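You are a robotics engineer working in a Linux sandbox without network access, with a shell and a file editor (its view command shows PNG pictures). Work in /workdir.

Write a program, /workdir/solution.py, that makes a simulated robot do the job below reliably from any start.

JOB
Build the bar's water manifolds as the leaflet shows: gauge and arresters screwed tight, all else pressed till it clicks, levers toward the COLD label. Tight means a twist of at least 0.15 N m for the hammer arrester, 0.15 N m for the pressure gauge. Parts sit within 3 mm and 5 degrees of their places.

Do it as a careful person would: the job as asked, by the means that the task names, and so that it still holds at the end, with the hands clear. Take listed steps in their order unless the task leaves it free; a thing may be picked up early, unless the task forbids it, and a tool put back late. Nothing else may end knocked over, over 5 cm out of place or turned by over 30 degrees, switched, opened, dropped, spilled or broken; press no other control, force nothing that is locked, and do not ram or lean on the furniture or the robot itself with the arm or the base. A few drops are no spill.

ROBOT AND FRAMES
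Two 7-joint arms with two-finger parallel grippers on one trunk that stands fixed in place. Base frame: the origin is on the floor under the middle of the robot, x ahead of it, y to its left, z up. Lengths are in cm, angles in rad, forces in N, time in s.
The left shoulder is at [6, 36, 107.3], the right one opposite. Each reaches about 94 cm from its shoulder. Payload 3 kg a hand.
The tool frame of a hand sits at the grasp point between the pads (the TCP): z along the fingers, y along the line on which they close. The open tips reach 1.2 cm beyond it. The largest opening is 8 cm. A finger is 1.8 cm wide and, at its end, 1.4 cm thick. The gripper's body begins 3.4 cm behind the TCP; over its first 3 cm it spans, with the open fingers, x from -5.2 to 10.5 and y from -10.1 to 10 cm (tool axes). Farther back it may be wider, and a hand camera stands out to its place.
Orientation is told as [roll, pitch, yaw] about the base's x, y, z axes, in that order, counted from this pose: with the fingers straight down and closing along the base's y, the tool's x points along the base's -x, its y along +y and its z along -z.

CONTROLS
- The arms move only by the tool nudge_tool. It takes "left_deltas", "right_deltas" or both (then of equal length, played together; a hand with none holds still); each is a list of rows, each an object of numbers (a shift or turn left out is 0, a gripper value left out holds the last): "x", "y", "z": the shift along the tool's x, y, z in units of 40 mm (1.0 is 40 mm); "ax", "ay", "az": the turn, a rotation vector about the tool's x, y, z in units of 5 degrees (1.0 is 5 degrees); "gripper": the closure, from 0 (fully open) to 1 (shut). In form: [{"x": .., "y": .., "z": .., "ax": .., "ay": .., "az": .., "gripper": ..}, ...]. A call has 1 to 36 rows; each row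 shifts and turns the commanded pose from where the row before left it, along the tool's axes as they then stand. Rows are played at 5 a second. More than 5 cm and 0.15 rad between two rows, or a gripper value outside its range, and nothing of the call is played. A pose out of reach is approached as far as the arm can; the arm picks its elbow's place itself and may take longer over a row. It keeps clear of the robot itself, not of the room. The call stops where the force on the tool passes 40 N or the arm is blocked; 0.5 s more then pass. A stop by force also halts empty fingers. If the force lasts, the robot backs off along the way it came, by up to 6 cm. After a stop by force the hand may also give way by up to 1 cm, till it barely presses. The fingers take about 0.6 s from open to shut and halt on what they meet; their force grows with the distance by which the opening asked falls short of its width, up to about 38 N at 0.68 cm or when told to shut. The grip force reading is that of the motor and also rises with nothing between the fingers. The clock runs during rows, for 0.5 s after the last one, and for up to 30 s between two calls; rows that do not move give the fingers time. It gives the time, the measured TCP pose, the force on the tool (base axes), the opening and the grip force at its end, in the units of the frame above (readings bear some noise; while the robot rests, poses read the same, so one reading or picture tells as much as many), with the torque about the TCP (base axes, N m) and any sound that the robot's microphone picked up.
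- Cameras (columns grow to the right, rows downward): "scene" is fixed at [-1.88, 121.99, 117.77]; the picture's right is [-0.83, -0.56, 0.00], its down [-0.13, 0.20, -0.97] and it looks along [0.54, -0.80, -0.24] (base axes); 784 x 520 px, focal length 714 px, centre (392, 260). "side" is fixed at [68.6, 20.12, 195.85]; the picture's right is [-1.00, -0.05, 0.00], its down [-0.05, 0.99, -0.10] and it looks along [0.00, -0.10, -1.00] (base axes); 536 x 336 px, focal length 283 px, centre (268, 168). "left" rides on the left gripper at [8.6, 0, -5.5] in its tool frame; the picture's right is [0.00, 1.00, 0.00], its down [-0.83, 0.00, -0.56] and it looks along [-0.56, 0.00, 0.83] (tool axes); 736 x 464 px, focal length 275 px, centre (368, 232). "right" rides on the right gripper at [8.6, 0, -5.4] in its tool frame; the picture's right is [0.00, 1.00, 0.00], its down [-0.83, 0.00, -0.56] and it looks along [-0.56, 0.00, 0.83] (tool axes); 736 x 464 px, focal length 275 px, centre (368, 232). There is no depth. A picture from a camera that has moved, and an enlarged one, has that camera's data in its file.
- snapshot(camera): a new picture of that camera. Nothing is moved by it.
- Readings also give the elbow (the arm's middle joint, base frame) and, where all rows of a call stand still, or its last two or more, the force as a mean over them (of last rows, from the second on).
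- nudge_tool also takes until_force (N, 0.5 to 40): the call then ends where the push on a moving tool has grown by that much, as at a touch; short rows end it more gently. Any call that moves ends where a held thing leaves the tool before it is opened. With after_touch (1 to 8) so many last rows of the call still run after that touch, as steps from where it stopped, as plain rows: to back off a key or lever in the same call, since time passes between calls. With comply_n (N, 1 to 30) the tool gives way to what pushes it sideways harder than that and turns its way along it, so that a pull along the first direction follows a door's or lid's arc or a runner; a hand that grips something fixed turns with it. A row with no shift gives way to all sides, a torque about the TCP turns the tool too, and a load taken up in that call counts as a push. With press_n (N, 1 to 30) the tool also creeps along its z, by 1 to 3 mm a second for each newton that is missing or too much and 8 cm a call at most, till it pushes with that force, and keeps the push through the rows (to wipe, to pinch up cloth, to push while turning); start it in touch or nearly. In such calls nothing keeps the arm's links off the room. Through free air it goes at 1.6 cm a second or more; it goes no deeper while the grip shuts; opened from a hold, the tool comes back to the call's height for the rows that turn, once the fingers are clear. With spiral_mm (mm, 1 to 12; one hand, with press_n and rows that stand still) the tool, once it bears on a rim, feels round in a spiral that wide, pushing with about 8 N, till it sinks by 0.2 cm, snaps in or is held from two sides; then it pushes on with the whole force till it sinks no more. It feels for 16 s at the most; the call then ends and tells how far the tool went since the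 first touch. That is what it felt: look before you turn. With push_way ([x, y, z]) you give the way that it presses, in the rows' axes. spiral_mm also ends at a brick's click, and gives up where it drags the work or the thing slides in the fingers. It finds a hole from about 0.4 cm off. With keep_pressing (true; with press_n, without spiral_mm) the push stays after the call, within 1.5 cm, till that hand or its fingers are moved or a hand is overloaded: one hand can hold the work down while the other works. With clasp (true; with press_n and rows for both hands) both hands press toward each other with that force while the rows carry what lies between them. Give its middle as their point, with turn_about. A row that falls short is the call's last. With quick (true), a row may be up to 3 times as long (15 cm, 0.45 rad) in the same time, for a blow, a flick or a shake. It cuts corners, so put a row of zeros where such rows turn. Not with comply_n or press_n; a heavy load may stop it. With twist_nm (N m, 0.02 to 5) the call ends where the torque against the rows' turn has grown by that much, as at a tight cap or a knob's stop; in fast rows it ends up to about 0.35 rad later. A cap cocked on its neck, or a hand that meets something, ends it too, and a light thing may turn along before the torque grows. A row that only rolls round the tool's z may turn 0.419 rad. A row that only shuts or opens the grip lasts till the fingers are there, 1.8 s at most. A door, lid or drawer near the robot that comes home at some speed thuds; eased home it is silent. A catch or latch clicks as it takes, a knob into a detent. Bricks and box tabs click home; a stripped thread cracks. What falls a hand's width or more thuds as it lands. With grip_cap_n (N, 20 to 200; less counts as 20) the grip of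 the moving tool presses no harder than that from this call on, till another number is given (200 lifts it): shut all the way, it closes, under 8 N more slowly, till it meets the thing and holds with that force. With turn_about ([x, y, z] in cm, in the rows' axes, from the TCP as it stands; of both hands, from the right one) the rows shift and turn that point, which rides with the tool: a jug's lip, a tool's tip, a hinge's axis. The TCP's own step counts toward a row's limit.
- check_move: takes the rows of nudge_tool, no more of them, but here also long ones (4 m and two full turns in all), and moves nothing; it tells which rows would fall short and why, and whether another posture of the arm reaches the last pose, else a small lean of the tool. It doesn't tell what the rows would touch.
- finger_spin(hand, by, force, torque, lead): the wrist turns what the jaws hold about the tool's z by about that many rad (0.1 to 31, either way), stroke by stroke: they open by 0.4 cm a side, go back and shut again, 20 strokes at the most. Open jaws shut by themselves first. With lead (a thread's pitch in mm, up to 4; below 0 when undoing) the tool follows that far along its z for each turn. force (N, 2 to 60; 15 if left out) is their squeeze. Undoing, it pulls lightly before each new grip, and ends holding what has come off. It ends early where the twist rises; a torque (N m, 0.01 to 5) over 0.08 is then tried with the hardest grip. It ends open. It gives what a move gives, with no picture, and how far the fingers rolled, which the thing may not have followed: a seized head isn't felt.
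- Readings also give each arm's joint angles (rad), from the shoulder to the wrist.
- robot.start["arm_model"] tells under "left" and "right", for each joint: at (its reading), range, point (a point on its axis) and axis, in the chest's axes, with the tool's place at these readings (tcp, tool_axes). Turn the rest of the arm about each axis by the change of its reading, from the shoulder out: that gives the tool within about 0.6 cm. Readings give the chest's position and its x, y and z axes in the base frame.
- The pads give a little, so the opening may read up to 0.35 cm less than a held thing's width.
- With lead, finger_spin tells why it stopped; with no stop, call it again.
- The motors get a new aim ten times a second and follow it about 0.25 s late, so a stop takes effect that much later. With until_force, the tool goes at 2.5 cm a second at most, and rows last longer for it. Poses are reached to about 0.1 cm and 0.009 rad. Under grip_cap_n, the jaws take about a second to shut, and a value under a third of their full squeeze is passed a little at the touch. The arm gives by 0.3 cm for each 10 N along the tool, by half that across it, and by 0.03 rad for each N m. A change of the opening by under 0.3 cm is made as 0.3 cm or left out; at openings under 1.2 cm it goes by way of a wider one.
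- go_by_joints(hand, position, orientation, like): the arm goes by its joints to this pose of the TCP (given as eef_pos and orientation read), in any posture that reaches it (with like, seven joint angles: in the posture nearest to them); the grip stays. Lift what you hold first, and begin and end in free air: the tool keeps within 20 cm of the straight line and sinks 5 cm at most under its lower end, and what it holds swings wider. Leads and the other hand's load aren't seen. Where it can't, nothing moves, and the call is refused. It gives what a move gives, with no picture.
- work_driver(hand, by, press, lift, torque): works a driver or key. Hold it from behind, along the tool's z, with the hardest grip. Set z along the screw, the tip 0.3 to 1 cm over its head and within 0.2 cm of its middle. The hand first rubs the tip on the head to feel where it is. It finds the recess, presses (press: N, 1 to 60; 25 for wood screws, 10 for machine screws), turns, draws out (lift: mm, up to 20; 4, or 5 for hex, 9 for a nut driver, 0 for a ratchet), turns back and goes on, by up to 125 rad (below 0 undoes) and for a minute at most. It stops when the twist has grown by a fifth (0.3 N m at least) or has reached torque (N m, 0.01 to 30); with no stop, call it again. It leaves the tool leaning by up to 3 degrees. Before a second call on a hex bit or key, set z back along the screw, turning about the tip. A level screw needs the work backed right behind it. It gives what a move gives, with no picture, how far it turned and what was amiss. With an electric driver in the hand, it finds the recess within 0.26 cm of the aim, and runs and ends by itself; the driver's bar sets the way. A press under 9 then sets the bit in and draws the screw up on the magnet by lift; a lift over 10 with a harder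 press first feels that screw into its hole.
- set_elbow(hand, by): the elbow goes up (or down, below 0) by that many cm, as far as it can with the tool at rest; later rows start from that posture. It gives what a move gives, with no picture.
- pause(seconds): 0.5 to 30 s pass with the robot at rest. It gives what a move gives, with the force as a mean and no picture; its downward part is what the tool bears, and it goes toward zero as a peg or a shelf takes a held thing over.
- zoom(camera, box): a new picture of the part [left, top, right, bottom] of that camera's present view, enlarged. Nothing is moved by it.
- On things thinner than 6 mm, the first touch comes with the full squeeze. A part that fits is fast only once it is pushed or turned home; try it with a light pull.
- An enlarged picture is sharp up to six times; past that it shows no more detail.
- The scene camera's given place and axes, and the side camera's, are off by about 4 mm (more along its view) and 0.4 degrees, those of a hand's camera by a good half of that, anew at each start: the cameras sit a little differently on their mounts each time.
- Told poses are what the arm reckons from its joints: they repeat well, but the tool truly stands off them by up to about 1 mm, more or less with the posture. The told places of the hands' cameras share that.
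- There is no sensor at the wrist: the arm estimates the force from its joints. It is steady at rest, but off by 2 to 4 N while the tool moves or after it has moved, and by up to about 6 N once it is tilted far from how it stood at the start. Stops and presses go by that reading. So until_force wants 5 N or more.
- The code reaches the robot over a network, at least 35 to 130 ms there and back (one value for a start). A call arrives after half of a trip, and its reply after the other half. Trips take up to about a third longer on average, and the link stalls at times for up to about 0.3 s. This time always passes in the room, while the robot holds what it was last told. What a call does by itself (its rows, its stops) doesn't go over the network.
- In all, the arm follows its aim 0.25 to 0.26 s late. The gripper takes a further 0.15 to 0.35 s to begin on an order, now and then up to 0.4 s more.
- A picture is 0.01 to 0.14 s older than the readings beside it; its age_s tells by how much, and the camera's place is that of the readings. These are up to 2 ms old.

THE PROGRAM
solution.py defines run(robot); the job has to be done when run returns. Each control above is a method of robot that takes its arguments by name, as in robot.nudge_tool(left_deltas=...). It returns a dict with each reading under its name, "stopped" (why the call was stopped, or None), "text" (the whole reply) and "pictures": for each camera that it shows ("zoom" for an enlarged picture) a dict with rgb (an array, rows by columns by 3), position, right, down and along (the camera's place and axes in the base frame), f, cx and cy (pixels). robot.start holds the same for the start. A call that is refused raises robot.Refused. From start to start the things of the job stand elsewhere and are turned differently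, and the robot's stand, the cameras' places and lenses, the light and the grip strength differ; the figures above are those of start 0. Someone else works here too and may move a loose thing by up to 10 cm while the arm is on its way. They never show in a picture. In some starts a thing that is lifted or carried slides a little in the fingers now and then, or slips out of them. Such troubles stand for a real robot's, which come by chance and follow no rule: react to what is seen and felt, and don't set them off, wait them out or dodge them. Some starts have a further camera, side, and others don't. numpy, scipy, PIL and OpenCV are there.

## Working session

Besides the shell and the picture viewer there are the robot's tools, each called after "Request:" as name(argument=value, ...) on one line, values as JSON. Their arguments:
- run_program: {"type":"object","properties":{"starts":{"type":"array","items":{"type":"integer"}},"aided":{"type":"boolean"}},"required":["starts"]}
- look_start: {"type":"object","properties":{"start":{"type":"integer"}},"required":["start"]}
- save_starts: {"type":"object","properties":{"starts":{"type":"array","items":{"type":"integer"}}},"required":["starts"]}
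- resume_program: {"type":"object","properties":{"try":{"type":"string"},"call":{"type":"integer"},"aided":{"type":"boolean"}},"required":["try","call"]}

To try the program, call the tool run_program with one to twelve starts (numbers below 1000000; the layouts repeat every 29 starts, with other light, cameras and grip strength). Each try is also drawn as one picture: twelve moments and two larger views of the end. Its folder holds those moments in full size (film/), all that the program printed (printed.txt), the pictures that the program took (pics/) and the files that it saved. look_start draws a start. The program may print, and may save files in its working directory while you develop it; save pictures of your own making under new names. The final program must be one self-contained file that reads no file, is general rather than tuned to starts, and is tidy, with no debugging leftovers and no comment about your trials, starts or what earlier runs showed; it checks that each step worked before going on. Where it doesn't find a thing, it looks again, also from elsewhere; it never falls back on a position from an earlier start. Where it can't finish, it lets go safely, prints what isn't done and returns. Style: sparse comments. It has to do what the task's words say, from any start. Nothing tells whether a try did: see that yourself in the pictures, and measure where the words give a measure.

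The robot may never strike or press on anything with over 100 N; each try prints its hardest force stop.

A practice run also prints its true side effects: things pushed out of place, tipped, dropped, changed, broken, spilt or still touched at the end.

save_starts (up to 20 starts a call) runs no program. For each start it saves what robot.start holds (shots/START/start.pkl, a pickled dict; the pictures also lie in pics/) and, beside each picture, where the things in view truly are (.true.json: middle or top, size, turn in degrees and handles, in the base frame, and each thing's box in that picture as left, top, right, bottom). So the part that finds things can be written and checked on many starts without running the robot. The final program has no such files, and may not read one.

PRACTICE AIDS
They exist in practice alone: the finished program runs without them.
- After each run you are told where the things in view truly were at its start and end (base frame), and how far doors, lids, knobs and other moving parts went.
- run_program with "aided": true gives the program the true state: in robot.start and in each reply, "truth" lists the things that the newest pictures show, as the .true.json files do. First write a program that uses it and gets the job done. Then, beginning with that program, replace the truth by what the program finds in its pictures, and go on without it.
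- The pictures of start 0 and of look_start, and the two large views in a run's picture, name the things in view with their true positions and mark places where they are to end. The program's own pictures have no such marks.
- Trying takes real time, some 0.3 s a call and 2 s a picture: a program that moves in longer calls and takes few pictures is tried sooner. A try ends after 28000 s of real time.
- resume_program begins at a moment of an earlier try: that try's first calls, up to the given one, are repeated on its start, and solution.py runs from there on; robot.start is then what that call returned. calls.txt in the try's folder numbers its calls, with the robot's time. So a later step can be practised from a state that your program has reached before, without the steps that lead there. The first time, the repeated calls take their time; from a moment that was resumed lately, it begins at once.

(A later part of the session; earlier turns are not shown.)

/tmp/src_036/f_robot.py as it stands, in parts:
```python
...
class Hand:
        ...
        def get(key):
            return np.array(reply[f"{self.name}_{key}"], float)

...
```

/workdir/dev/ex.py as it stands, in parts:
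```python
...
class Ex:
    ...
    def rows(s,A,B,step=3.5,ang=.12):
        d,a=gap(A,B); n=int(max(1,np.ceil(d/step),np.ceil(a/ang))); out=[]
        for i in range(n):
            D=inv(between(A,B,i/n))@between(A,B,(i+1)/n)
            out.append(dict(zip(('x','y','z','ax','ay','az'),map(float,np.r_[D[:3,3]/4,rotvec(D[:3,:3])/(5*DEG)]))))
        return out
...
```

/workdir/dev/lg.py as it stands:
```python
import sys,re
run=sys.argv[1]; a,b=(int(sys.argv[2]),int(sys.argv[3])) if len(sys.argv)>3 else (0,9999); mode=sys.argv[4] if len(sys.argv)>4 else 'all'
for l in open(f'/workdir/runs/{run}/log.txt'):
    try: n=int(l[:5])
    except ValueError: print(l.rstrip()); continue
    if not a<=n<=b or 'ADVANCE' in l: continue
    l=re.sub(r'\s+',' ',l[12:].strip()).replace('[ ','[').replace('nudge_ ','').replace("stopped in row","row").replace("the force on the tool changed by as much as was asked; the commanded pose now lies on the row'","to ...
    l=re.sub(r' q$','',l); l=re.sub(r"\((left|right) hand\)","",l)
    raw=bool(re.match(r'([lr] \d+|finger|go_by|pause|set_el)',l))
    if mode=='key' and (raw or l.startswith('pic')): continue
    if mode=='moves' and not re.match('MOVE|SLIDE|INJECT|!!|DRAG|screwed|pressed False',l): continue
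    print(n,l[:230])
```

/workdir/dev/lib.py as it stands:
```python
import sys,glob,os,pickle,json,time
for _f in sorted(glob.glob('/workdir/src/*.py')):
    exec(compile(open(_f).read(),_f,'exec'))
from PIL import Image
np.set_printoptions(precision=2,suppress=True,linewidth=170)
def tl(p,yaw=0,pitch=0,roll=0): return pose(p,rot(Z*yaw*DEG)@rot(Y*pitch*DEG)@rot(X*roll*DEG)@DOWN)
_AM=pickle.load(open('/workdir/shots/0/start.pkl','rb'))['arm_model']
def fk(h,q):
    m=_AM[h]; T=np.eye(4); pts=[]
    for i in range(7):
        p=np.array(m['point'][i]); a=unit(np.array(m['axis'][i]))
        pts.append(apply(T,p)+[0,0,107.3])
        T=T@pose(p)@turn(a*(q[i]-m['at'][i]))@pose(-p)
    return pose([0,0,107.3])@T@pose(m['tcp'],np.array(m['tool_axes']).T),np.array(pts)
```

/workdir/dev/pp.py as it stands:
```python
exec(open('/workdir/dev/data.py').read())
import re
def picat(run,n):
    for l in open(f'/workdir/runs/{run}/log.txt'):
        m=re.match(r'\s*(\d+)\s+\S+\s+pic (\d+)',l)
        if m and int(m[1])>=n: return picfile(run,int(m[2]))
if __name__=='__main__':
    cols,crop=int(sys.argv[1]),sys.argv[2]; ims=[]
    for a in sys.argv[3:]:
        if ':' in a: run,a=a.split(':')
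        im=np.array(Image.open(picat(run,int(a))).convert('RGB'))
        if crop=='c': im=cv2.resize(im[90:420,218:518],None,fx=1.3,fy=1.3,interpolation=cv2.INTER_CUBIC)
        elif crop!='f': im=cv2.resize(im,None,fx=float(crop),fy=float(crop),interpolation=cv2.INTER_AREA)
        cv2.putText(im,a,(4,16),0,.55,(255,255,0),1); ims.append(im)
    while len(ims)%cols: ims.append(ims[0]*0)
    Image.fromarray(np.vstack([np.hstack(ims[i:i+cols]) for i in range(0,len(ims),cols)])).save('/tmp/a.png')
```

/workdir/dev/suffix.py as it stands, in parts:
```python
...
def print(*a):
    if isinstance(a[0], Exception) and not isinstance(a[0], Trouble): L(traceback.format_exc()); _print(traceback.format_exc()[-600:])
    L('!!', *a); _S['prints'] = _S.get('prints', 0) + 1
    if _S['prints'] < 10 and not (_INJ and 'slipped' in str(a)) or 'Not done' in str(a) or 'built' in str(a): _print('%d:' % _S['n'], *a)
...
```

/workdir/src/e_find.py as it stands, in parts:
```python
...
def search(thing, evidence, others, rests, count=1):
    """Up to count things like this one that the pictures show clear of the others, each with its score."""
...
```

View /tmp/a.png

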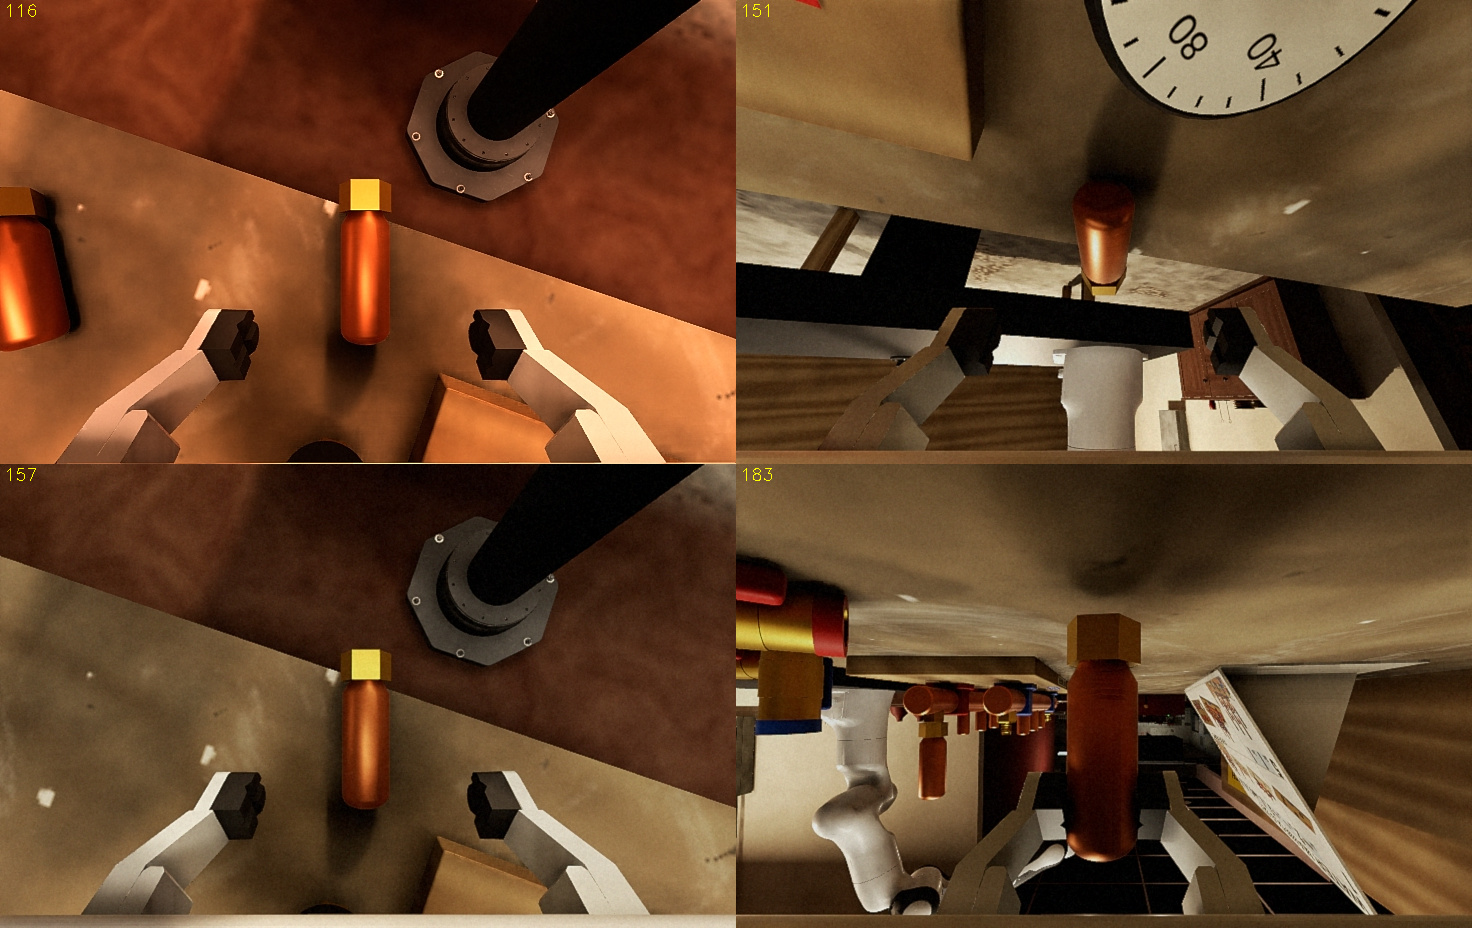

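View /workdir/runs/036_start68/film.png

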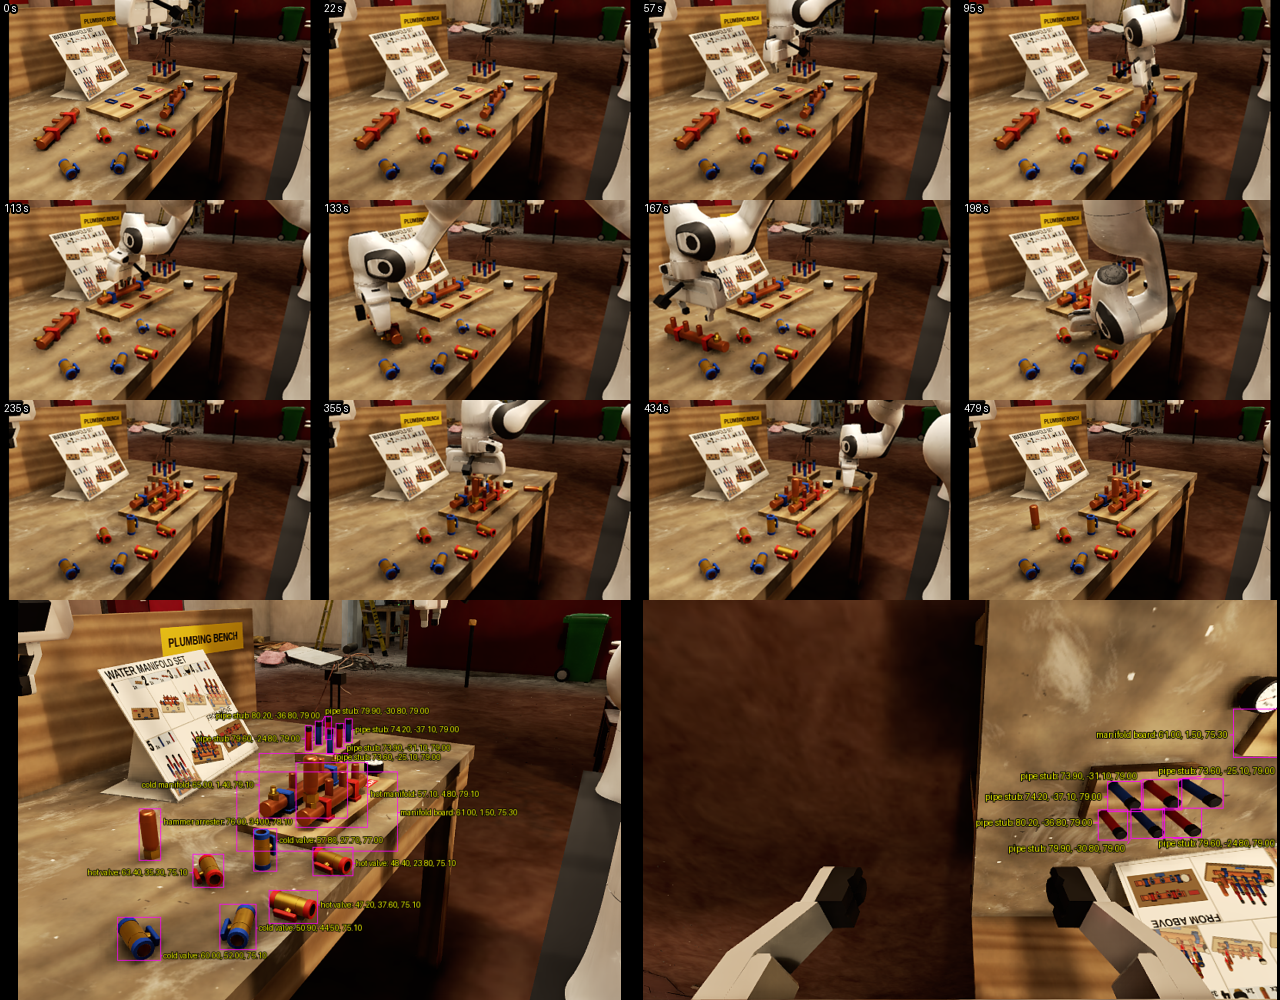

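```bash
cd /workdir && python dev/lg.py 036_start68 0 31 all | grep -v '^[0-9]* [lr] ' | cut -c1-200; cat src/e_find.py
```

```text
3 pic 1 left
5 pic 2 left
7 pic 3 left
9 pic 4 left
12 pic 5 right
14 pic 6 right
16 pic 7 right
18 pic 8 right
18 find leaflet [0.45, 0.46, 0.35] [[98.5, -0.3, 86.9]]
18 find board [0.79] [[72.7, 5.2, 74.9]]
18 find cold manifold [0.96, 0.53, 0.55, 0.38] [[55.8, 0.5, 76.5]]
18 find hot manifold [1.04, 0.58, 0.47, 0.76] [[79.1, 37.8, 75.8]]
18 find full rack [0.48] [[76.9, -30.9, 76.3]]
20 pic 9 right
22 pic 10 right
24 pic 11 right
27 pic 12 left
29 pic 13 left
31 pic 14 left
31 find gauge [0.58, 0.39, 0.39, 0.75] [[96.7, 13.0, 76.3]]
31 find arrester [1.25, 1.22, 0.71, 0.86, 0.7] [[53.8, -39.6, 75.3], [47.6, -22.4, 75.3]]
31 find cold valve [1.14, 1.08, 1.07, 0.59, 0.53, 0.55] [[50.5, 44.4, 75.2], [56.4, 24.5, 75.2], [60.2, 52.4, 75.2]]
31 find hot valve [1.18, 1.12, 1.06, 0.64, 0.5, 0.58] [[47.2, 37.2, 75.2], [48.3, 23.4, 75.2], [63.2, 35.1, 75.2]]
31 mounts [(array([0.1 , 0.02, -0.34]), array([0.09, -0.19, 0.17])), (array([0.09, 0.04, 0.13]), array([0.3 , 0.2 , 0.09]))]
31 MOVE left cold manifold [55.68 0.45 76.47] -> [76.57 4.65 75.8 ] lean 12>12 skew 0 cost 0.5
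  File "solution.py", line 2020, in run
    stage()
    ~~~~~^^
  File "solution.py", line 2005, in build
    self.advance(step)
    ~~~~~~~~~~~~^^^^^^
  File "solution.py", line 2074, in f
    r = old(self, *a, **k)
  File "solution.py", line 1981, in advance
    self.seek()
    ~~~~~~~~~^^
  File "solution.py", line 1626, in seek
    self.locate(thing, views, radius)
    ~~~~~~~~~~~^^^^^^^^^^^^^^^^^^^^^^
  File "solution.py", line 2074, in f
    r = old(self, *a, **k)
  File "solution.py", line 1546, in locate
    found = [(*settle(thing, views, others), thing in self.strays)]
               ~~~~~~^^^^^^^^^^^^^^^^^^^^^^
  File "solution.py", line 2097, in settle
    r = _settle(*a, **k); _S.setdefault('scores', []).append(round(float(r[1]), 2)); return r
  File "solution.py", line 615, in settle
    T, quality, _ = fit_thing(thing, views, others, sigma, 0.8, move)
                    ~~~~~~~~~^^^^^^^^^^^^^^^^^^^^^^^^^^^^^^^^^^^^^^^^
  File "solution.py", line 608, in fit_thing
    T, share, count = fit(thing.solids, thing.T @ turn(Z * spin), views, sigma, reach, scene_of(others), move)
                      ~~~^^^^^^^^^^^^^^^^^^^^^^^^^^^^^^^^^^^^^^^^^^^^^^^^^^^^^^^^^^^^^^^^^^^^^^^^^^^^^^^^^^^^^
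  File "solution.py", line 2100, in fit
    r = _fit(*a, **k); _S.setdefault('fits', []).append('%.2fx%d' % r[1:]); return r
  File "solution.py", line 338, in fit
    w = weights(found)
  File "solution.py", line 330, in weights
    return np.concatenate([f[3] * min(1, 60 / (len(f[3]) + 1)) / f[4] ** 2 for f in found])
           ~~~~~~~~~~~~~~^^^^^^^^^^^^^^^^^^^^^^^^^^^^^^^^^^^^^^^^^^^^^^^^^^^^^^^^^^^^^^^^^^
ValueError: need at least one array to concatenate

def scan(solids, T, pitch, ways):
    """The points and paints that parallel rays meet on the solids from each of these ways."""
    points, paints = [], []
    for way in unit(np.array(ways, float)):
        frame = rot(unit(np.cross(Z, way + (1e-6, 0, 0))) * np.arccos(way[2]))
        corners = apply(T, np.vstack([s.v for s in solids])) @ frame
        lo, hi = corners.min(0), corners.max(0)
        ticks = [np.linspace(a + 0.02, b - 0.02, int((b - a) / pitch) + 2) for a, b in zip(lo[:2], hi[:2])]
        eye = frame @ ((lo + hi) / 2 + 3000 * Z)
        rays = unit(np.stack(np.meshgrid(*ticks, hi[2]), -1).reshape(-1, 3) @ frame.T - eye)
        depth, paint = cast([(solids, T)], eye, rays)
        points.append(eye + rays[depth < np.inf] * depth[depth < np.inf, None])
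        paints.append(paint[depth < np.inf])
    return np.vstack(points), np.concatenate(paints)


def choose(points, paints, most, first=COPPER):
    order = np.random.default_rng(0).permutation(len(points))
    chosen = np.concatenate([order[paints[order] == p][:most] for p in range(first, DARK)])
    return points[chosen], paints[chosen]


@lru_cache
def surface(kind):
    points, paints = scan(SOLIDS[kind], np.eye(4), 0.25, [X, -X, Y, -Y, Z, -Z])
    return points, choose(points, paints, 90)[0]


class Thing:
    def __init__(self, kind, T=np.eye(4)):
        self.kind, self.family, self.solids, self.T = kind, kind.split()[-1], SOLIDS[kind], T
        self.cloud, self.probes = surface(kind)

    def at(self, T):
        other = copy(self)
        other.T = T
        return other

    def add(self, part, seat):
        self.solids = self.solids + [Solid(s.rings, s.paint, seat) for s in part.solids]
        self.cloud = np.vstack([self.cloud, apply(seat, part.cloud)])
        self.probes = np.vstack([self.probes, apply(seat, part.probes[::3])])

    def middle(self):
        return apply(self.T, self.cloud.mean(0))


def scene_of(things):
    return [(t.solids, t.T) for t in things]


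def on_bench(T, x):
    return nudged(T, np.array([x[0], x[1], 0, 0, 0, x[2]]))


class Evidence:
    """For level grids above the bench: how much the pictures agree that each cell bears a paint."""

    def __init__(self, views, lo, hi, cell):
        self.lo, self.cell, self.views, self.levels = np.array(lo), cell, views, {}
        self.shape = np.ceil((hi - self.lo) / cell).astype(int)
        self.open = [np.ones(v.size[::-1], np.uint8) for v in views]
        for view, mask in zip(views, self.open):
            for solids, T in view.hiders:
                for s in solids:
                    cv2.fillConvexPoly(mask, cv2.convexHull(view.project(apply(T, s.v))[0].astype(np.int32)), 0)

    def blend(self, images, z):
        cells = np.moveaxis(np.indices(self.shape), 0, 2) * self.cell + self.lo
        cells, total, count = np.dstack([cells, np.full(self.shape, z)]).astype(np.float32), 0.012, 0.1
        for view, mask, image in zip(self.views, self.open, images):
            uv, depth = view.project(cells)
            weight = sample(mask, uv) * view.inside(uv) * np.clip(depth, 0, 1) * (30 / np.maximum(depth, 30)) ** 2
            total, count = total + weight * sample(image, uv) / 255, count + weight
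        return (total / count).astype(np.float32)

    def layer(self, paint, z):
        if (paint, z) not in self.levels:
            self.levels[paint, z] = self.blend([view.like[paint] for view in self.views], z)
        return self.levels[paint, z]

    def bare_bench(self):
        wood = self.blend([view.wood * np.uint8(255) for view in self.views], BENCH) > 0.55
        return np.argwhere(ndimage.binary_opening(wood, np.ones((12, 12)))) * self.cell + self.lo

    def poses(self, thing, rest):
        """The likeliest (score, pose) of a thing that rests this way."""
        if thing.kind == "leaflet":
            points, paints = scan(thing.solids, rest, self.cell, [Z])
            low = points[:, 2] < BENCH + 3
            points, paints = choose(points[low], paints[low], 200, WOOD)
        else:
            ways = [Z] + [2 * Z + d for d in (X, -X, Y, -Y)]
            points, paints = choose(*scan(thing.solids, rest, self.cell, ways), 32)
        middle = np.r_[(points.min(0) + points.max(0))[:2] / 2, 0]
        points = points - middle
        radius = np.linalg.norm(points[:, :2], axis=1).max()
        pad, (rows, columns) = int(radius / self.cell) + 2, self.shape
        keys = list(zip(paints, np.round((points[:, 2] - 0.2) / self.cell) * self.cell))
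        layers = {key: np.pad(self.layer(*key), pad) for key in set(keys)}
        yaws = np.linspace(0, 2 * np.pi, int(np.clip(4 * radius / self.cell, 4, 150)), endpoint=False)
        yaws = yaws[np.cos(yaws) > 0.6] if thing.kind == "leaflet" else yaws
        best, best_yaw = np.zeros(self.shape, np.float32), np.zeros(self.shape)
        for yaw in yaws:
            sums = {paint: np.zeros_like(best) for paint in set(paints)}
            for key, (i, j, _) in zip(keys, np.round(points @ rot(Z * yaw).T / self.cell).astype(int) + pad):
                sums[key[0]] += layers[key][i:i + rows, j:j + columns]
            score = np.prod([total / np.sum(paints == paint) + 0.05 for paint, total in sums.items()], 0)
            best_yaw[score > best] = yaw
            best = np.maximum(best, score)
        best = best ** (1 / len(sums))
        peaks = np.argwhere((best == ndimage.maximum_filter(best, 7)) & (best > 0.22))
        peaks = sorted(map(tuple, peaks), key=lambda p: -best[p])[:16]
        centred = shifted(rest, -middle)
        return [(best[p], flat(*self.lo + np.array(p) * self.cell, 0, best_yaw[p]) @ centred) for p in peaks]


def agreement(thing, views, others):
    """How well the pictures show the thing's paints where it should be seen, and how much of it is in view."""
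    points = apply(thing.T, thing.probes)
    total, count = np.zeros(8), np.zeros(8)
    for view in views:
        uv = view.project(points)[0]
        uv = uv[view.inside(uv)]
        if len(uv):
            rays, eye = view.rays(uv), view.T[:3, 3]
            depth, paint = cast(scene_of([thing]), eye, rays)
            shown = (depth < cast(scene_of(others) + view.hiders, eye, rays)[0]) & (paint < DARK) & (paint > WOOD)
            u, v = np.round(uv[shown]).astype(int).T
            weight = np.minimum(1, 30 / depth[shown]) ** 2
            total += np.bincount(paint[shown], weight * view.like[paint[shown], v, u] / 255, 8)
            count += np.bincount(paint[shown], weight, 8)
    weight = np.minimum(count, 30)
    return weight @ (total / (count + 1e-9)) / (weight.sum() + 1e-9), count.sum() / len(points)


def lever_turn(valve, views, others):
    """How far a valve has to be turned about its axis for the lever to be where the pictures show it."""
    angles, paint = wrap(np.arange(36) * 10 * DEG), valve.solids[-1].paint
    lever = np.array(list(product((-0.3, 0, 0.3), (1.95, 2.35), np.linspace(-1.5, 1.5, 9))))
    points = apply_each(np.array([valve.T @ turn(Z * a) for a in angles]), lever)
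    scene, gain = [(valve.solids[:-2], valve.T), *scene_of(others)], 0
    for view in views:
        uv, rays = view.project(points)[0], (points - view.T[:3, 3]).reshape(-1, 3)
        depth, behind = cast(scene + view.hiders, view.T[:3, 3], unit(rays))
        shown = ((np.linalg.norm(rays, axis=1) < depth) & (behind != paint)).reshape(36, -1) & view.inside(uv)
        gain = gain + np.mean(shown * (sample(view.like[paint], uv) / 255 - 0.4), 1) / len(views)
    gain = ndimage.gaussian_filter1d(gain, 1, mode="wrap")
    return angles[gain.argmax()] if gain.max() > gain[0] + 0.12 else 0


def overlaps(thing, others):
    for other in others:
        points = apply(inv(other.T) @ thing.T, thing.probes)
        if np.mean(np.any([(points @ s.n.T < s.d + 0.2).all(1) for s in other.solids], 0)) > 0.15:
            return True
    return False


def fit_thing(thing, views, others, sigma, reach, move):
    """Like fit, with the arrester's nut tried in several turns."""
    found = []
    for spin in np.arange(4 if thing.kind == "arrester" else 1) * 15 * DEG:
        T, share, count = fit(thing.solids, thing.T @ turn(Z * spin), views, sigma, reach, scene_of(others), move)
        found.append((T @ turn(-Z * spin), share, count))
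    return max(found, key=lambda f: f[1])


def settle(thing, views, others, sigma=(1, 1, 0.2), move=on_bench):
    """The thing shifted to where the pictures show it, and a score that is over 1 where it clearly stands."""
    T, quality, _ = fit_thing(thing, views, others, sigma, 0.8, move)
    likely, seen = agreement(thing.at(T), views, others)
    return thing.at(T), (likely + quality / 2) * (seen > 0.12)


def search(thing, evidence, others, rests, count=1):
    """Up to count things like this one that the pictures show clear of the others, each with its score."""
    guesses = sorted((g for rest in rests for g in evidence.poses(thing, rest)), key=lambda g: -g[0])
    guesses = (thing.at(T) for _, T in guesses if not overlaps(thing.at(T), others))
    found = [settle(guess, evidence.views, others) for guess in islice(guesses, count + 3)
             if agreement(guess, evidence.views, others)[0] > 0.25]
    kept = []
    for guess, score in sorted(found, key=lambda f: -f[1]):
        if not overlaps(guess, [t for t, _ in kept]):
            kept.append((guess, score))
    return kept[:count]


@lru_cache
def aspects(kind):
    """Directions all round a part, and from each some points in sight with their paints and weights."""
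    z, spin = np.linspace(-0.99, 0.99, 120), 2.4 * np.arange(120)
    ways = np.c_[np.sqrt(1 - z * z) * np.cos(spin), np.sqrt(1 - z * z) * np.sin(spin), z]
    table, rng = [], np.random.default_rng(0)
    for way in ways:
        points, paints = scan(SOLIDS[kind], np.eye(4), 0.3, [way])
        share = (paints < DARK) / np.sqrt(np.bincount(paints)[paints])
        i = np.searchsorted(np.cumsum(share), (np.arange(48) + rng.random(48)) / 48 * share.sum())
        table.append((points[i], paints[i], share.sum() / 48))
    points, paints, weight = map(np.array, zip(*table))
    return ways, points, paints, weight / weight.mean() / 48


class Surprise:
    """Where a picture shows paints that the known things on the bench do not account for."""

    def __init__(self, view, others, on_the_bench):
        self.view, eye, like = view, view.T[:3, 3], view.like[:, ::2, ::2] / np.float32(255)
        rays = view.rays(np.indices(like.shape[:0:-1]).T.reshape(-1, 2) * 2)
        depth, paint = cast(scene_of(others) + view.hiders, eye, rays)
        bench = on_the_bench(eye + rays * ((BENCH - eye[2]) / np.minimum(rays[:, 2:], -0.01)))
        paint = np.where((depth < np.inf) | bench, paint, HIDDEN).reshape(like.shape[1:])
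        self.depth = depth.reshape(paint.shape)
        expected = [ndimage.maximum_filter(np.isin(paint, (p, WHITE, HIDDEN)), 5) for p in range(len(like))]
        self.gain = like * ~np.array(expected) - 0.5 * (1 - like)

    def at(self, points, paints):
        uv, depth = self.view.project(points)
        shown = self.view.inside(uv)
        u, v = np.moveaxis(uv * shown[..., None] / 2 + 0.5, -1, 0).astype(int)
        shown &= np.linalg.norm(points - self.view.T[:3, 3], axis=-1) < self.depth[v, u]
        return shown * self.gain[paints, v, u] * np.minimum(1, 30 / depth) ** 2

    def support(self, kind, poses):
        ways, points, paints, weight = aspects(kind)
        i = (np.einsum("ni,nij->nj", self.view.T[:3, 3] - poses[:, :3, 3], poses[:, :3, :3]) @ ways.T).argmax(1)
        return self.at(apply_each(poses, points[i]), paints[i]).sum(1) * weight[i]


def hunt(thing, surprises, others, lo, hi):
    """Poses of any kind (tilted, on top of other things) in which the part may lie, each with its score."""
    def jolted(poses, pivots, shift, angle):
        R = Rotation.from_rotvec(rng.normal(size=(len(poses), 3)) * angle).as_matrix()
        out, at = poses.copy(), apply_each(poses, pivots[:, None])[:, 0]
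        out[:, :3, :3] = R @ poses[:, :3, :3]
        out[:, :3, 3] += at - apply_each(out, pivots[:, None])[:, 0] + rng.normal(size=at.shape) * shift
        return out

    def support(poses):
        sunk = np.maximum(0, BENCH - 0.3 - apply_each(poses, thing.probes[::8])[..., 2].min(1))
        return sum(s.support(thing.kind, poses) for s in surprises) - sunk

    rng, (_, points, paints, _) = np.random.default_rng(len(surprises)), aspects(thing.kind)
    cells = np.mgrid[lo[0]:hi[0]:0.8, lo[1]:hi[1]:0.8, BENCH + 0.8:BENCH + 15:0.8].reshape(3, -1).T
    seeds = {p: cells[np.argsort(-sum(s.at(cells, p) for s in surprises))[:400]] for p in np.unique(paints)}
    k = rng.integers(paints.size, size=8000)
    pivots, rests = points.reshape(-1, 3)[k], RESTS[thing.family]
    poses = np.array([turn(Z * yaw) @ rests[i % len(rests)] for i, yaw in enumerate(rng.random(len(k)) * 2 * np.pi)])
    poses[:, :3, 3] += [seeds[p][rng.integers(400)] for p in paints.flat[k]] - apply_each(poses, pivots[:, None])[:, 0]
    poses = jolted(poses, pivots, 0.3, rng.random((len(k), 1)) ** 2)
    reach = np.ptp(thing.cloud, axis=0).max()
    for size, count in zip(np.geomspace(1.2, 0.1, 20), np.geomspace(200, 20, 20).astype(int)):
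        poses = poses[np.argsort(-support(poses))[:count]]
        tried = np.repeat(poses, 24, 0)
        tried = jolted(tried, rng.choice(thing.probes, len(tried)), size * rng.random((len(tried), 1)) * 0.6,
                       size * np.where(rng.random((len(tried), 1)) < 0.8, 2 / reach, 0.8))
        tried[::24] = poses
        poses = tried.reshape(count, 24, 4, 4)[np.arange(count), support(tried).reshape(count, 24).argmax(1)]
    scores, kept = support(poses), []
    for i in np.argsort(-scores):
        if scores[i] > max(0.2, 0.6 * scores.max()) and not any(near(poses[i], T, 1, 25) for T in kept):
            kept.append(poses[i])
    views = [s.view for s in surprises]
    return [settle(thing.at(T), views, others, (0.5, 0.5, 0.5, 0.15, 0.15, 0.15), nudged) for T in kept[:4]]


def calibrate(views, things):
    """Fits both cameras' true seats (views: a list for each) along with the places of the things that they show."""
    every = [(k, v) for k, own in enumerate(views) for v in own]
    start, x = [t.T for t in things], np.zeros(12 + 3 * len(things))
    sigma = np.r_[np.tile([0.2, 0.2, 0.3, 0.005, 0.005, 0.005], 2), np.tile([1, 1, 0.1], len(things))]

    def unpack(x):
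        return ([nudged(np.eye(4), m) for m in x[:12].reshape(2, 6)],
                [on_bench(T, d) for T, d in zip(start, x[12:].reshape(-1, 3))])

    def residual(x):
        mounts, poses = unpack(x)
        cameras = {v: v.told @ mounts[k] for k, v in every}
        return np.concatenate([misfit(f, poses[i], v, cameras[v]) for i, v, f in found])

    for reach in 0.7, 0.35, 0.2:
        found = [(i, v, match(t.solids, t.T, v, reach, scene_of(things[:i] + things[i + 1:])))
                 for i, t in enumerate(things) for _, v in every]
        found = [f for f in found if len(f[2][0]) > 15]
        x = solve(residual, weights([f for _, _, f in found]), x, sigma, reach * 0.5, 3)
        mounts, poses = unpack(x)
        for k, v in every:
            v.T = v.told @ mounts[k]
        for thing, T in zip(things, poses):
            thing.T = T
    return mounts
```

```bash
cd /workdir && cat src/c_fit.py; ls dev; cat dev/data.py
```

```text
WOOD, COPPER, BRASS, RED, BLUE, BLACK, WHITE, DARK, HIDDEN = range(9)
# log(R/G), log(G/B) and log brightness of each paint
TINT = np.array([[0.22, 0.32, 0], [0.7, 0.7, 0], [0.27, 1.05, 0], [1.35, 0.15, 0], [-0.55, -0.8, 0],
                 [0.1, 0.1, -1.5], [0.04, 0.08, 0.7], [0.4, 0.3, -1.3], [0, 0, 0]])


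def likeness(tint):
    """How much each pixel looks like each paint, judged against the bench's wood, and whether it looks like that."""
    some = tint[::6, ::6].reshape(-1, 3)
    wood = some[(np.abs(some - (0.2, 0.33, 5.2)) < (0.15, 0.18, 0.7)).all(1)]
    a, b, light = np.moveaxis(tint - np.median(np.vstack([wood, [(0.2, 0.33, 5.2)] * 50]), 0).astype(np.float32), 2, 0)
    shade, warm = np.clip(-0.5 - light, 0, 1), a + 0.3 * np.maximum(light, -0.65)
    rules = ([warm - 0.22, b - 0.3 * a + 0.5 * shade, 0.3 + a - b],
             [np.maximum(b - a - 0.27, np.min([a - 0.33, b - 0.7 * a, -0.14 - 0.2 * light], 0))],
             [warm - 0.38, 0.3 * a - b - 0.2 * shade], [-0.48 - b],
             [-0.12 - 0.3 * light, -0.06 - b, b + 0.48, 0.25 - a], [0.5 + 0.4 * light, -0.1 - b, b + 0.48, 0.03 - a])
    like = [np.clip(128 + 1500 * np.min(rule, 0), 0, 255).astype(np.uint8) for rule in rules]
    return np.array([255 - np.max(like, 0), *like]), np.abs(a) + 0.3 * np.abs(light) + 0.3 * np.abs(b) < 0.22


class View:
    """A picture with its camera's pose (x right, y down, z along) and the solids that hide parts of it."""

    def __init__(self, picture, mount=np.eye(4), hiders=()):
        axes = Rotation.from_matrix(np.c_[picture["right"], picture["down"], picture["along"]])
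        self.told = pose(picture["position"], axes.as_matrix())
        self.T, self.f, self.hiders = self.told @ mount, picture["f"], list(hiders)
        self.c = np.array([picture["cx"], picture["cy"]]) - 0.5
        self.rgb = cv2.GaussianBlur(np.asarray(picture["rgb"], np.float32), (0, 0), 0.7)
        self.size = np.array(self.rgb.shape[1::-1])
        log = np.log(self.rgb + 10)
        self.tint = np.dstack([log[..., 0] - log[..., 1], log[..., 1] - log[..., 2], log.max(2)])
        self.like, self.wood = likeness(self.tint)

    def project(self, P, T=None):
        T = self.T if T is None else T
        Q = (P - T[:3, 3]) @ T[:3, :3]
        depth = np.maximum(Q[..., 2], 1e-3)
        return self.c + self.f * Q[..., :2] / depth[..., None], depth

    def rays(self, uv):
        return unit(np.c_[(uv - self.c) / self.f, np.ones(len(uv))]) @ self.T[:3, :3].T

    def inside(self, uv, margin=0):
        return ((uv >= margin) & (uv < self.size - 1 - margin)).all(-1)


def sample(image, uv):
    uv = np.asarray(uv, np.float32)
    return cv2.remap(image, uv[..., 0], uv[..., 1], cv2.INTER_LINEAR, borderMode=cv2.BORDER_REPLICATE)


def cast(scene, origin, rays):
    """Distance and paint of the first solid on each ray; scene is a list of (solids, pose)."""
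    depth, paint = np.full(len(rays), np.inf), np.full(len(rays), WOOD)
    for solids, T in scene:
        o, local = (origin - T[:3, 3]) @ T[:3, :3], rays @ T[:3, :3]
        for solid in solids:
            t = solid.hit(o, local)
            closer = t < depth
            depth[closer], paint[closer] = t[closer], solid.paint
    return depth, paint


def outline(solids, T, view, others=(), spacing=5.0):
    """Points on the visible borders between paints: (point, normal in the picture, paint behind, paint ahead)."""
    eye, ends = apply(inv(T), view.T[:3, 3]), []
    for s in solids:
        if s.paint != HIDDEN:
            front = s.n @ eye > s.d
            a, b = front[s.edges[:, 2]], front[s.edges[:, 3]]
            ends.append(s.v[s.edges[(a != b) | (s.sharp & a & b), :2]])
    ends = np.vstack(ends)
    uv, depth = view.project(apply(T, ends))
    length = np.linalg.norm(uv[:, 1] - uv[:, 0], axis=1) * (depth.min(1) > 1)
    total = np.r_[0, np.cumsum(np.minimum(length, 2500))]
    at = np.arange(spacing / 2, total[-1], spacing)
    i = np.searchsorted(total, at, "right") - 1
    s = ((at - total[i]) / (total[i + 1] - total[i]))[:, None]
    P = ends[i, 0] * (1 - s) + ends[i, 1] * s
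    normal = unit(uv[i, 1] - uv[i, 0])[:, ::-1] * [1, -1]
    px, depth = view.project(apply(T, P))
    keep = view.inside(px, 4)
    P, normal, px, depth = P[keep], normal[keep], px[keep], depth[keep]
    step = normal * np.maximum(0.6, 0.03 * view.f / depth)[:, None]
    scene = [(solids, T), *others, *view.hiders]
    reach, paint = cast(scene, view.T[:3, 3], view.rays(np.vstack([px - step, px + step])))
    reach, paint = reach.reshape(2, -1), paint.reshape(2, -1)
    own = np.linalg.norm(apply(T, P) - view.T[:3, 3], axis=1)
    keep = (paint[0] != paint[1]) & (paint.max(0) != HIDDEN) & (np.abs(reach.min(0) - own) < 0.9)
    return P[keep], normal[keep], paint[0, keep], paint[1, keep]


def match(solids, T, view, reach, others=()):
    """Seeks each outline point's border in the picture, up to reach cm away."""
    P, normal, behind, ahead = outline(solids, T, view, others)
    if not len(P):
        return P, normal, np.zeros((0, 2)), np.zeros(0), np.zeros(0)
    px, depth = view.project(apply(T, P))
    span = int(np.clip(reach * view.f / np.median(depth), 2, 80))
    k = int(np.clip(0.06 * view.f / np.median(depth), 2, 4))
    t = np.arange(-span - k - 1, span + k + 2)
    line = px[:, None] + t[:, None] * normal[:, None]
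    change = TINT[behind] - TINT[ahead]
    change[:, :2] *= np.where(change[:, 2:] == 0, 1, 1.5)
    profile = np.einsum("ntc,nc->nt", sample(view.tint, line), change) / (change ** 2).sum(1)[:, None]
    kernel = np.r_[np.ones(k), 0, -np.ones(k)] / k
    drop = ndimage.correlate1d(profile, kernel, axis=1, mode="nearest")
    score = np.where(np.abs(t) <= span, np.minimum(drop, 0.6 + 0.2 * drop) * (1 - 0.35 * (t / span) ** 2), -9)
    best, n = score.argmax(1), np.arange(len(P))
    strength = np.clip((drop[n, best] - 0.1) / 0.3, 0, 1)
    strength *= drop[n, best] >= np.maximum(drop[n, best - 1], drop[n, best + 1]) - 0.02
    rgb = sample(view.rgb, line)
    contrast = unit(rgb[n, best - 2] - rgb[n, best + 2] + 1e-3)
    around = best[:, None] + np.arange(-2, 3)
    slope = np.einsum("ntc,nc->nt", rgb[n[:, None], around - 1] - rgb[n[:, None], around + 1], contrast)
    slope = np.maximum(slope - 0.4 * slope.max(1, keepdims=True), 0) + 1e-6
    offset = (slope * t[around]).sum(1) / slope.sum(1)
    return P, normal, px + offset[:, None] * normal, strength, 0.02 + 0.3 * depth / view.f


def misfit(found, T, view, camera=None):
    """How far (cm) each matched border lies off the model's."""
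    P, normal, target = found[:3]
    px, depth = view.project(apply(T, P), camera)
    return ((px - target) * normal).sum(1) * depth / view.f


def solve(residual, weight, x, sigma, scale, rounds=4):
    """Robust least squares with a Gaussian prior (sigma) about zero."""
    for _ in range(rounds):
        r = residual(x)
        J = np.array([(residual(x + d) - r) / 1e-4 for d in np.eye(len(x)) * 1e-4]).T
        w = weight / (1 + (r / scale) ** 2) ** 2
        x = x - np.linalg.solve(J.T @ (w[:, None] * J) + np.diag(sigma ** -2.0), J.T @ (w * r) + x / sigma ** 2)
    return x


def weights(found):
    return np.concatenate([f[3] * min(1, 60 / (len(f[3]) + 1)) / f[4] ** 2 for f in found])


def fit(solids, T0, views, sigma, reach, others, move):
    """Fits a pose to the pictures. Gives the pose, the share of the outline found there, and its point count."""
    x, sigma = np.zeros(len(sigma)), np.array(sigma, float)
    for r in [r for r in (2.0, 1.2, 0.8, 0.5) if r <= reach] + [0.3, 0.15, 0.15]:
        found = [match(solids, move(T0, x), v, r, others) for v in views]
        w = weights(found)
        if len(w) < 8:
            return T0, 0.0, 0

        def residual(x):
            T = move(T0, x)
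            return np.concatenate([misfit(f, T, v) for f, v in zip(found, views)])

        x = solve(residual, w, x, sigma, r * 0.6)
    strength, error = (np.concatenate([f[i] for f in found]) for i in (3, 4))
    return move(T0, x), float(np.mean(np.minimum(1, 2 * strength) * (np.abs(residual(x)) < 3 * error))), len(w)
__pycache__
area0.npy
area1.npy
area10.npy
area11.npy
area12.npy
area13.npy
area14.npy
area15.npy
area16.npy
area17.npy
area18.npy
area19.npy
area2.npy
area20.npy
area21.npy
area22.npy
area23.npy
area24.npy
area25.npy
area26.npy
area27.npy
area28.npy
area3.npy
area4.npy
area5.npy
area6.npy
area7.npy
area8.npy
area9.npy
base0.py
build.sh
data.py
ent.py
ex.py
exp12.py
exp_body.py
exp_drop.py
exp_head.py
exp_side.txt
found0.pkl
found1.pkl
found10.pkl
found11.pkl
found12.pkl
found13.pkl
found14.pkl
found15.pkl
found16.pkl
found17.pkl
found18.pkl
found19.pkl
found2.pkl
found20.pkl
found21.pkl
found22.pkl
found23.pkl
found24.pkl
found25.pkl
found26.pkl
found27.pkl
found28.pkl
found3.pkl
found4.pkl
found5.pkl
found6.pkl
found7.pkl
found8.pkl
found9.pkl
harvest.py
inhand.py
inject_off.txt
lg.py
lib.py
mont.py
moved.py
ov.py
pic.py
pp.py
press.py
shape.py
slips.py
slips2.py
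sub.py
suffix.py
t_find.py
t_hunt.py
t_meas.py
t_plan.py
t_sim.py
t_state.py
t_take.py
top.py
why.py
exec(open('/workdir/dev/lib.py').read())
def loadpic(f):
    j=json.load(open(f[:-4]+'.json')); p={k:np.array(v) if isinstance(v,list) else v for k,v in j.items()}
    p['rgb']=np.array(Image.open(f).convert('RGB')); return p
SUR={int(d.split('start')[1]):d for d in glob.glob('/workdir/runs/019_*')+glob.glob('/workdir/runs/020_*')}
def survey(s):
    d=SUR[s]; log=pickle.load(open(d+'/log.pkl','rb'))
    fs=[f for f in sorted(glob.glob(d+'/pics/*.png')) if '000_' not in f]
    return [(h,T,w,loadpic(f),tr) for (h,T,w,tr),f in zip(log,fs)]
def truth(s):
    th={}
    for f in glob.glob(f'/workdir/shots/{s%29}/pics/*.true.json'):
        for t in json.load(open(f))['things']: th[(t['name'],tuple(t['centre']))]=t
    return list(th.values())
def camT(p):
    R=np.c_[p['right'],p['down'],p['along']]; u,_,vt=np.linalg.svd(R); return pose(p['position'],u@vt)
def wire(im,solids,T,view,col=(0,255,0),sc=1):
    eye=apply(inv(T),view.T[:3,3])
    for s in solids:
        fr=s.n@eye>s.d; a,b=fr[s.edges[:,2]],fr[s.edges[:,3]]
        e=s.edges[(a!=b)|(s.sharp&a&b),:2]
        uv,d=view.project(apply(T,s.v))
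        for i,j in e:
            if min(d[i],d[j])>.5: cv2.line(im,tuple(((uv[i]+.5)*sc*16-8).astype(int).tolist()),tuple(((uv[j]+.5)*sc*16-8).astype(int).tolist()),col,1,cv2.LINE_AA,4)
def picfile(run,k):
    return [f for f in sorted(glob.glob(f'/workdir/runs/{run}/pics/*.png')) if '/000_' not in f][k-1]
```

```bash
cd /workdir && for k in gauge arrester "cold valve" "hot valve" leaflet board "full rack" "cold manifold" "hot manifold"; do echo "== $k"; python - "$k" <<'E'
import glob,re,sys,numpy as np
k=sys.argv[1]; n={'arrester':2,'cold valve':3,'hot valve':3}.get(k,1); rows=[]
for f in sorted(glob.glob('runs/03*/log.txt')):
    L=[l for l in open(f) if ' find '+k+' [' in l]
    if L:
        s=sorted(eval(re.search(r'find [a-z ]+(\[.*?\])',L[-1])[1]),reverse=True)+[0]*4
        rows.append((s[n-1],s[n],f[5:-8],len(L)))
rows.sort()
print(len(rows),'low:',rows[:5]); print('   high runner-up:',sorted(rows,key=lambda r:-r[1])[:4]); print('   small margin',sorted(rows,key=lambda r:r[0]-r[1])[:4])
E
done; python dev/pp.py 2 f 036_start68:12 14 16 18
```

```text
== gauge
33 low: [(0.75, 0.58, '036_start68', 1), (0.89, 0.58, '030_start49', 1), (0.9, 0.58, '036_start62', 1), (0.91, 0.54, '030_start46', 1), (0.91, 0.62, '035_start37', 1)]
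   high runner-up: [(1.05, 0.79, '036_start65', 1), (1.0, 0.73, '030_start45', 1), (0.97, 0.72, '035_start32', 1), (0.98, 0.7, '036_start64', 1)]
   small margin [(0.75, 0.58, '036_start68', 1), (0.93, 0.68, '030_start33', 1), (0.97, 0.72, '035_start32', 1), (1.05, 0.79, '036_start65', 1)]
== arrester
33 low: [(0.99, 0.52, '030_start44', 1), (1.01, 0.54, '035_start56', 1), (1.02, 0.53, '036_start62', 1), (1.02, 0.55, '030_start46', 1), (1.03, 0.49, '036_start60', 1)]
   high runner-up: [(1.22, 0.86, '036_start68', 1), (1.11, 0.6, '036_start65', 1), (1.16, 0.6, '036_start61', 1), (1.05, 0.59, '030_start52', 1)]
   small margin [(1.22, 0.86, '036_start68', 1), (1.05, 0.59, '030_start52', 1), (0.99, 0.52, '030_start44', 1), (1.01, 0.54, '035_start56', 1)]
== cold valve
33 low: [(0.89, 0.51, '030_start48', 1), (0.9, 0.52, '036_start58', 1), (0.95, 0.49, '030_start46', 1), (0.96, 0.55, '030_start54', 1), (0.98, 0.61, '036_start66', 1)]
   high runner-up: [(1.02, 0.69, '030_start44', 1), (1.05, 0.67, '030_start33', 1), (1.07, 0.67, '035_start43', 1), (1.09, 0.66, '036_start69', 1)]
   small margin [(1.02, 0.69, '030_start44', 1), (0.98, 0.61, '036_start66', 1), (0.89, 0.51, '030_start48', 1), (0.9, 0.52, '036_start58', 1)]
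== hot valve
33 low: [(0.95, 0.48, '030_start46', 1), (0.95, 0.5, '036_start58', 1), (0.98, 0.57, '030_start48', 1), (1.0, 0.56, '035_start56', 1), (1.0, 0.56, '035_start57', 1)]
   high runner-up: [(1.07, 0.69, '030_start47', 1), (1.12, 0.68, '036_start65', 1), (1.07, 0.66, '035_start51', 1), (1.08, 0.66, '036_start60', 1)]
   small margin [(1.0, 0.63, '036_start63', 1), (1.07, 0.69, '030_start47', 1), (1.04, 0.65, '035_start50', 1), (0.98, 0.57, '030_start48', 1)]
== leaflet
33 low: [(0.46, 0.45, '036_start68', 1), (0.8, 0.67, '030_start47', 1), (0.84, 0.66, '036_start58', 1), (0.85, 0.65, '030_start42', 1), (0.86, 0.65, '035_start41', 1)]
   high runner-up: [(1.01, 0.83, '035_start37', 1), (0.99, 0.82, '036_start61', 1), (0.95, 0.76, '030_start46', 1), (0.93, 0.75, '036_start65', 1)]
   small margin [(0.46, 0.45, '036_start68', 1), (0.8, 0.67, '030_start47', 1), (0.88, 0.72, '035_start32', 1), (0.99, 0.82, '036_start61', 1)]
== board
33 low: [(0.56, 0, '036_start59', 1), (0.63, 0, '030_start45', 1), (0.68, 0, '036_start58', 1), (0.69, 0, '030_start46', 1), (0.7, 0, '030_start54', 1)]
   high runner-up: [(1.03, 0.45, '036_start63', 1), (0.95, 0.43, '030_start33', 1), (0.56, 0, '036_start59', 1), (0.63, 0, '030_start45', 1)]
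   small margin [(0.95, 0.43, '030_start33', 1), (0.56, 0, '036_start59', 1), (1.03, 0.45, '036_start63', 1), (0.63, 0, '030_start45', 1)]
== full rack
33 low: [(0.48, 0, '036_start68', 1), (0.58, 0, '030_start46', 1), (0.63, 0.45, '036_start67', 1), (0.65, 0.43, '035_start32', 1), (0.66, 0.44, '030_start54', 1)]
   high runner-up: [(0.82, 0.59, '030_start42', 1), (0.78, 0.58, '030_start52', 1), (0.8, 0.56, '036_start69', 1), (0.81, 0.56, '030_start55', 1)]
   small margin [(0.63, 0.45, '036_start67', 1), (0.78, 0.58, '030_start52', 1), (0.76, 0.55, '035_start50', 1), (0.65, 0.43, '035_start32', 1)]
== cold manifold
33 low: [(0.75, 0.45, '030_start54', 1), (0.78, 0.41, '036_start60', 1), (0.79, 0.52, '036_start59', 1), (0.8, 0.41, '030_start55', 1), (0.81, 0.53, '035_start32', 1)]
   high runner-up: [(0.98, 0.97, '036_start64', 1), (0.92, 0.91, '036_start61', 1), (0.96, 0.55, '036_start68', 1), (0.81, 0.53, '035_start32', 1)]
   small margin [(0.92, 0.91, '036_start61', 1), (0.98, 0.97, '036_start64', 1), (0.79, 0.52, '036_start59', 1), (0.81, 0.53, '035_start32', 1)]
== hot manifold
33 low: [(0.77, 0.6, '036_start60', 1), (0.79, 0.73, '030_start54', 1), (0.83, 0.53, '030_start45', 1), (0.85, 0.68, '030_start46', 1), (0.86, 0.62, '036_start59', 1)]
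   high runner-up: [(1.04, 0.76, '036_start68', 1), (1.04, 0.75, '035_start51', 1), (0.79, 0.73, '030_start54', 1), (0.95, 0.73, '030_start48', 1)]
   small margin [(0.79, 0.73, '030_start54', 1), (0.85, 0.68, '030_start46', 1), (0.77, 0.6, '036_start60', 1), (0.95, 0.73, '030_start48', 1)]
```

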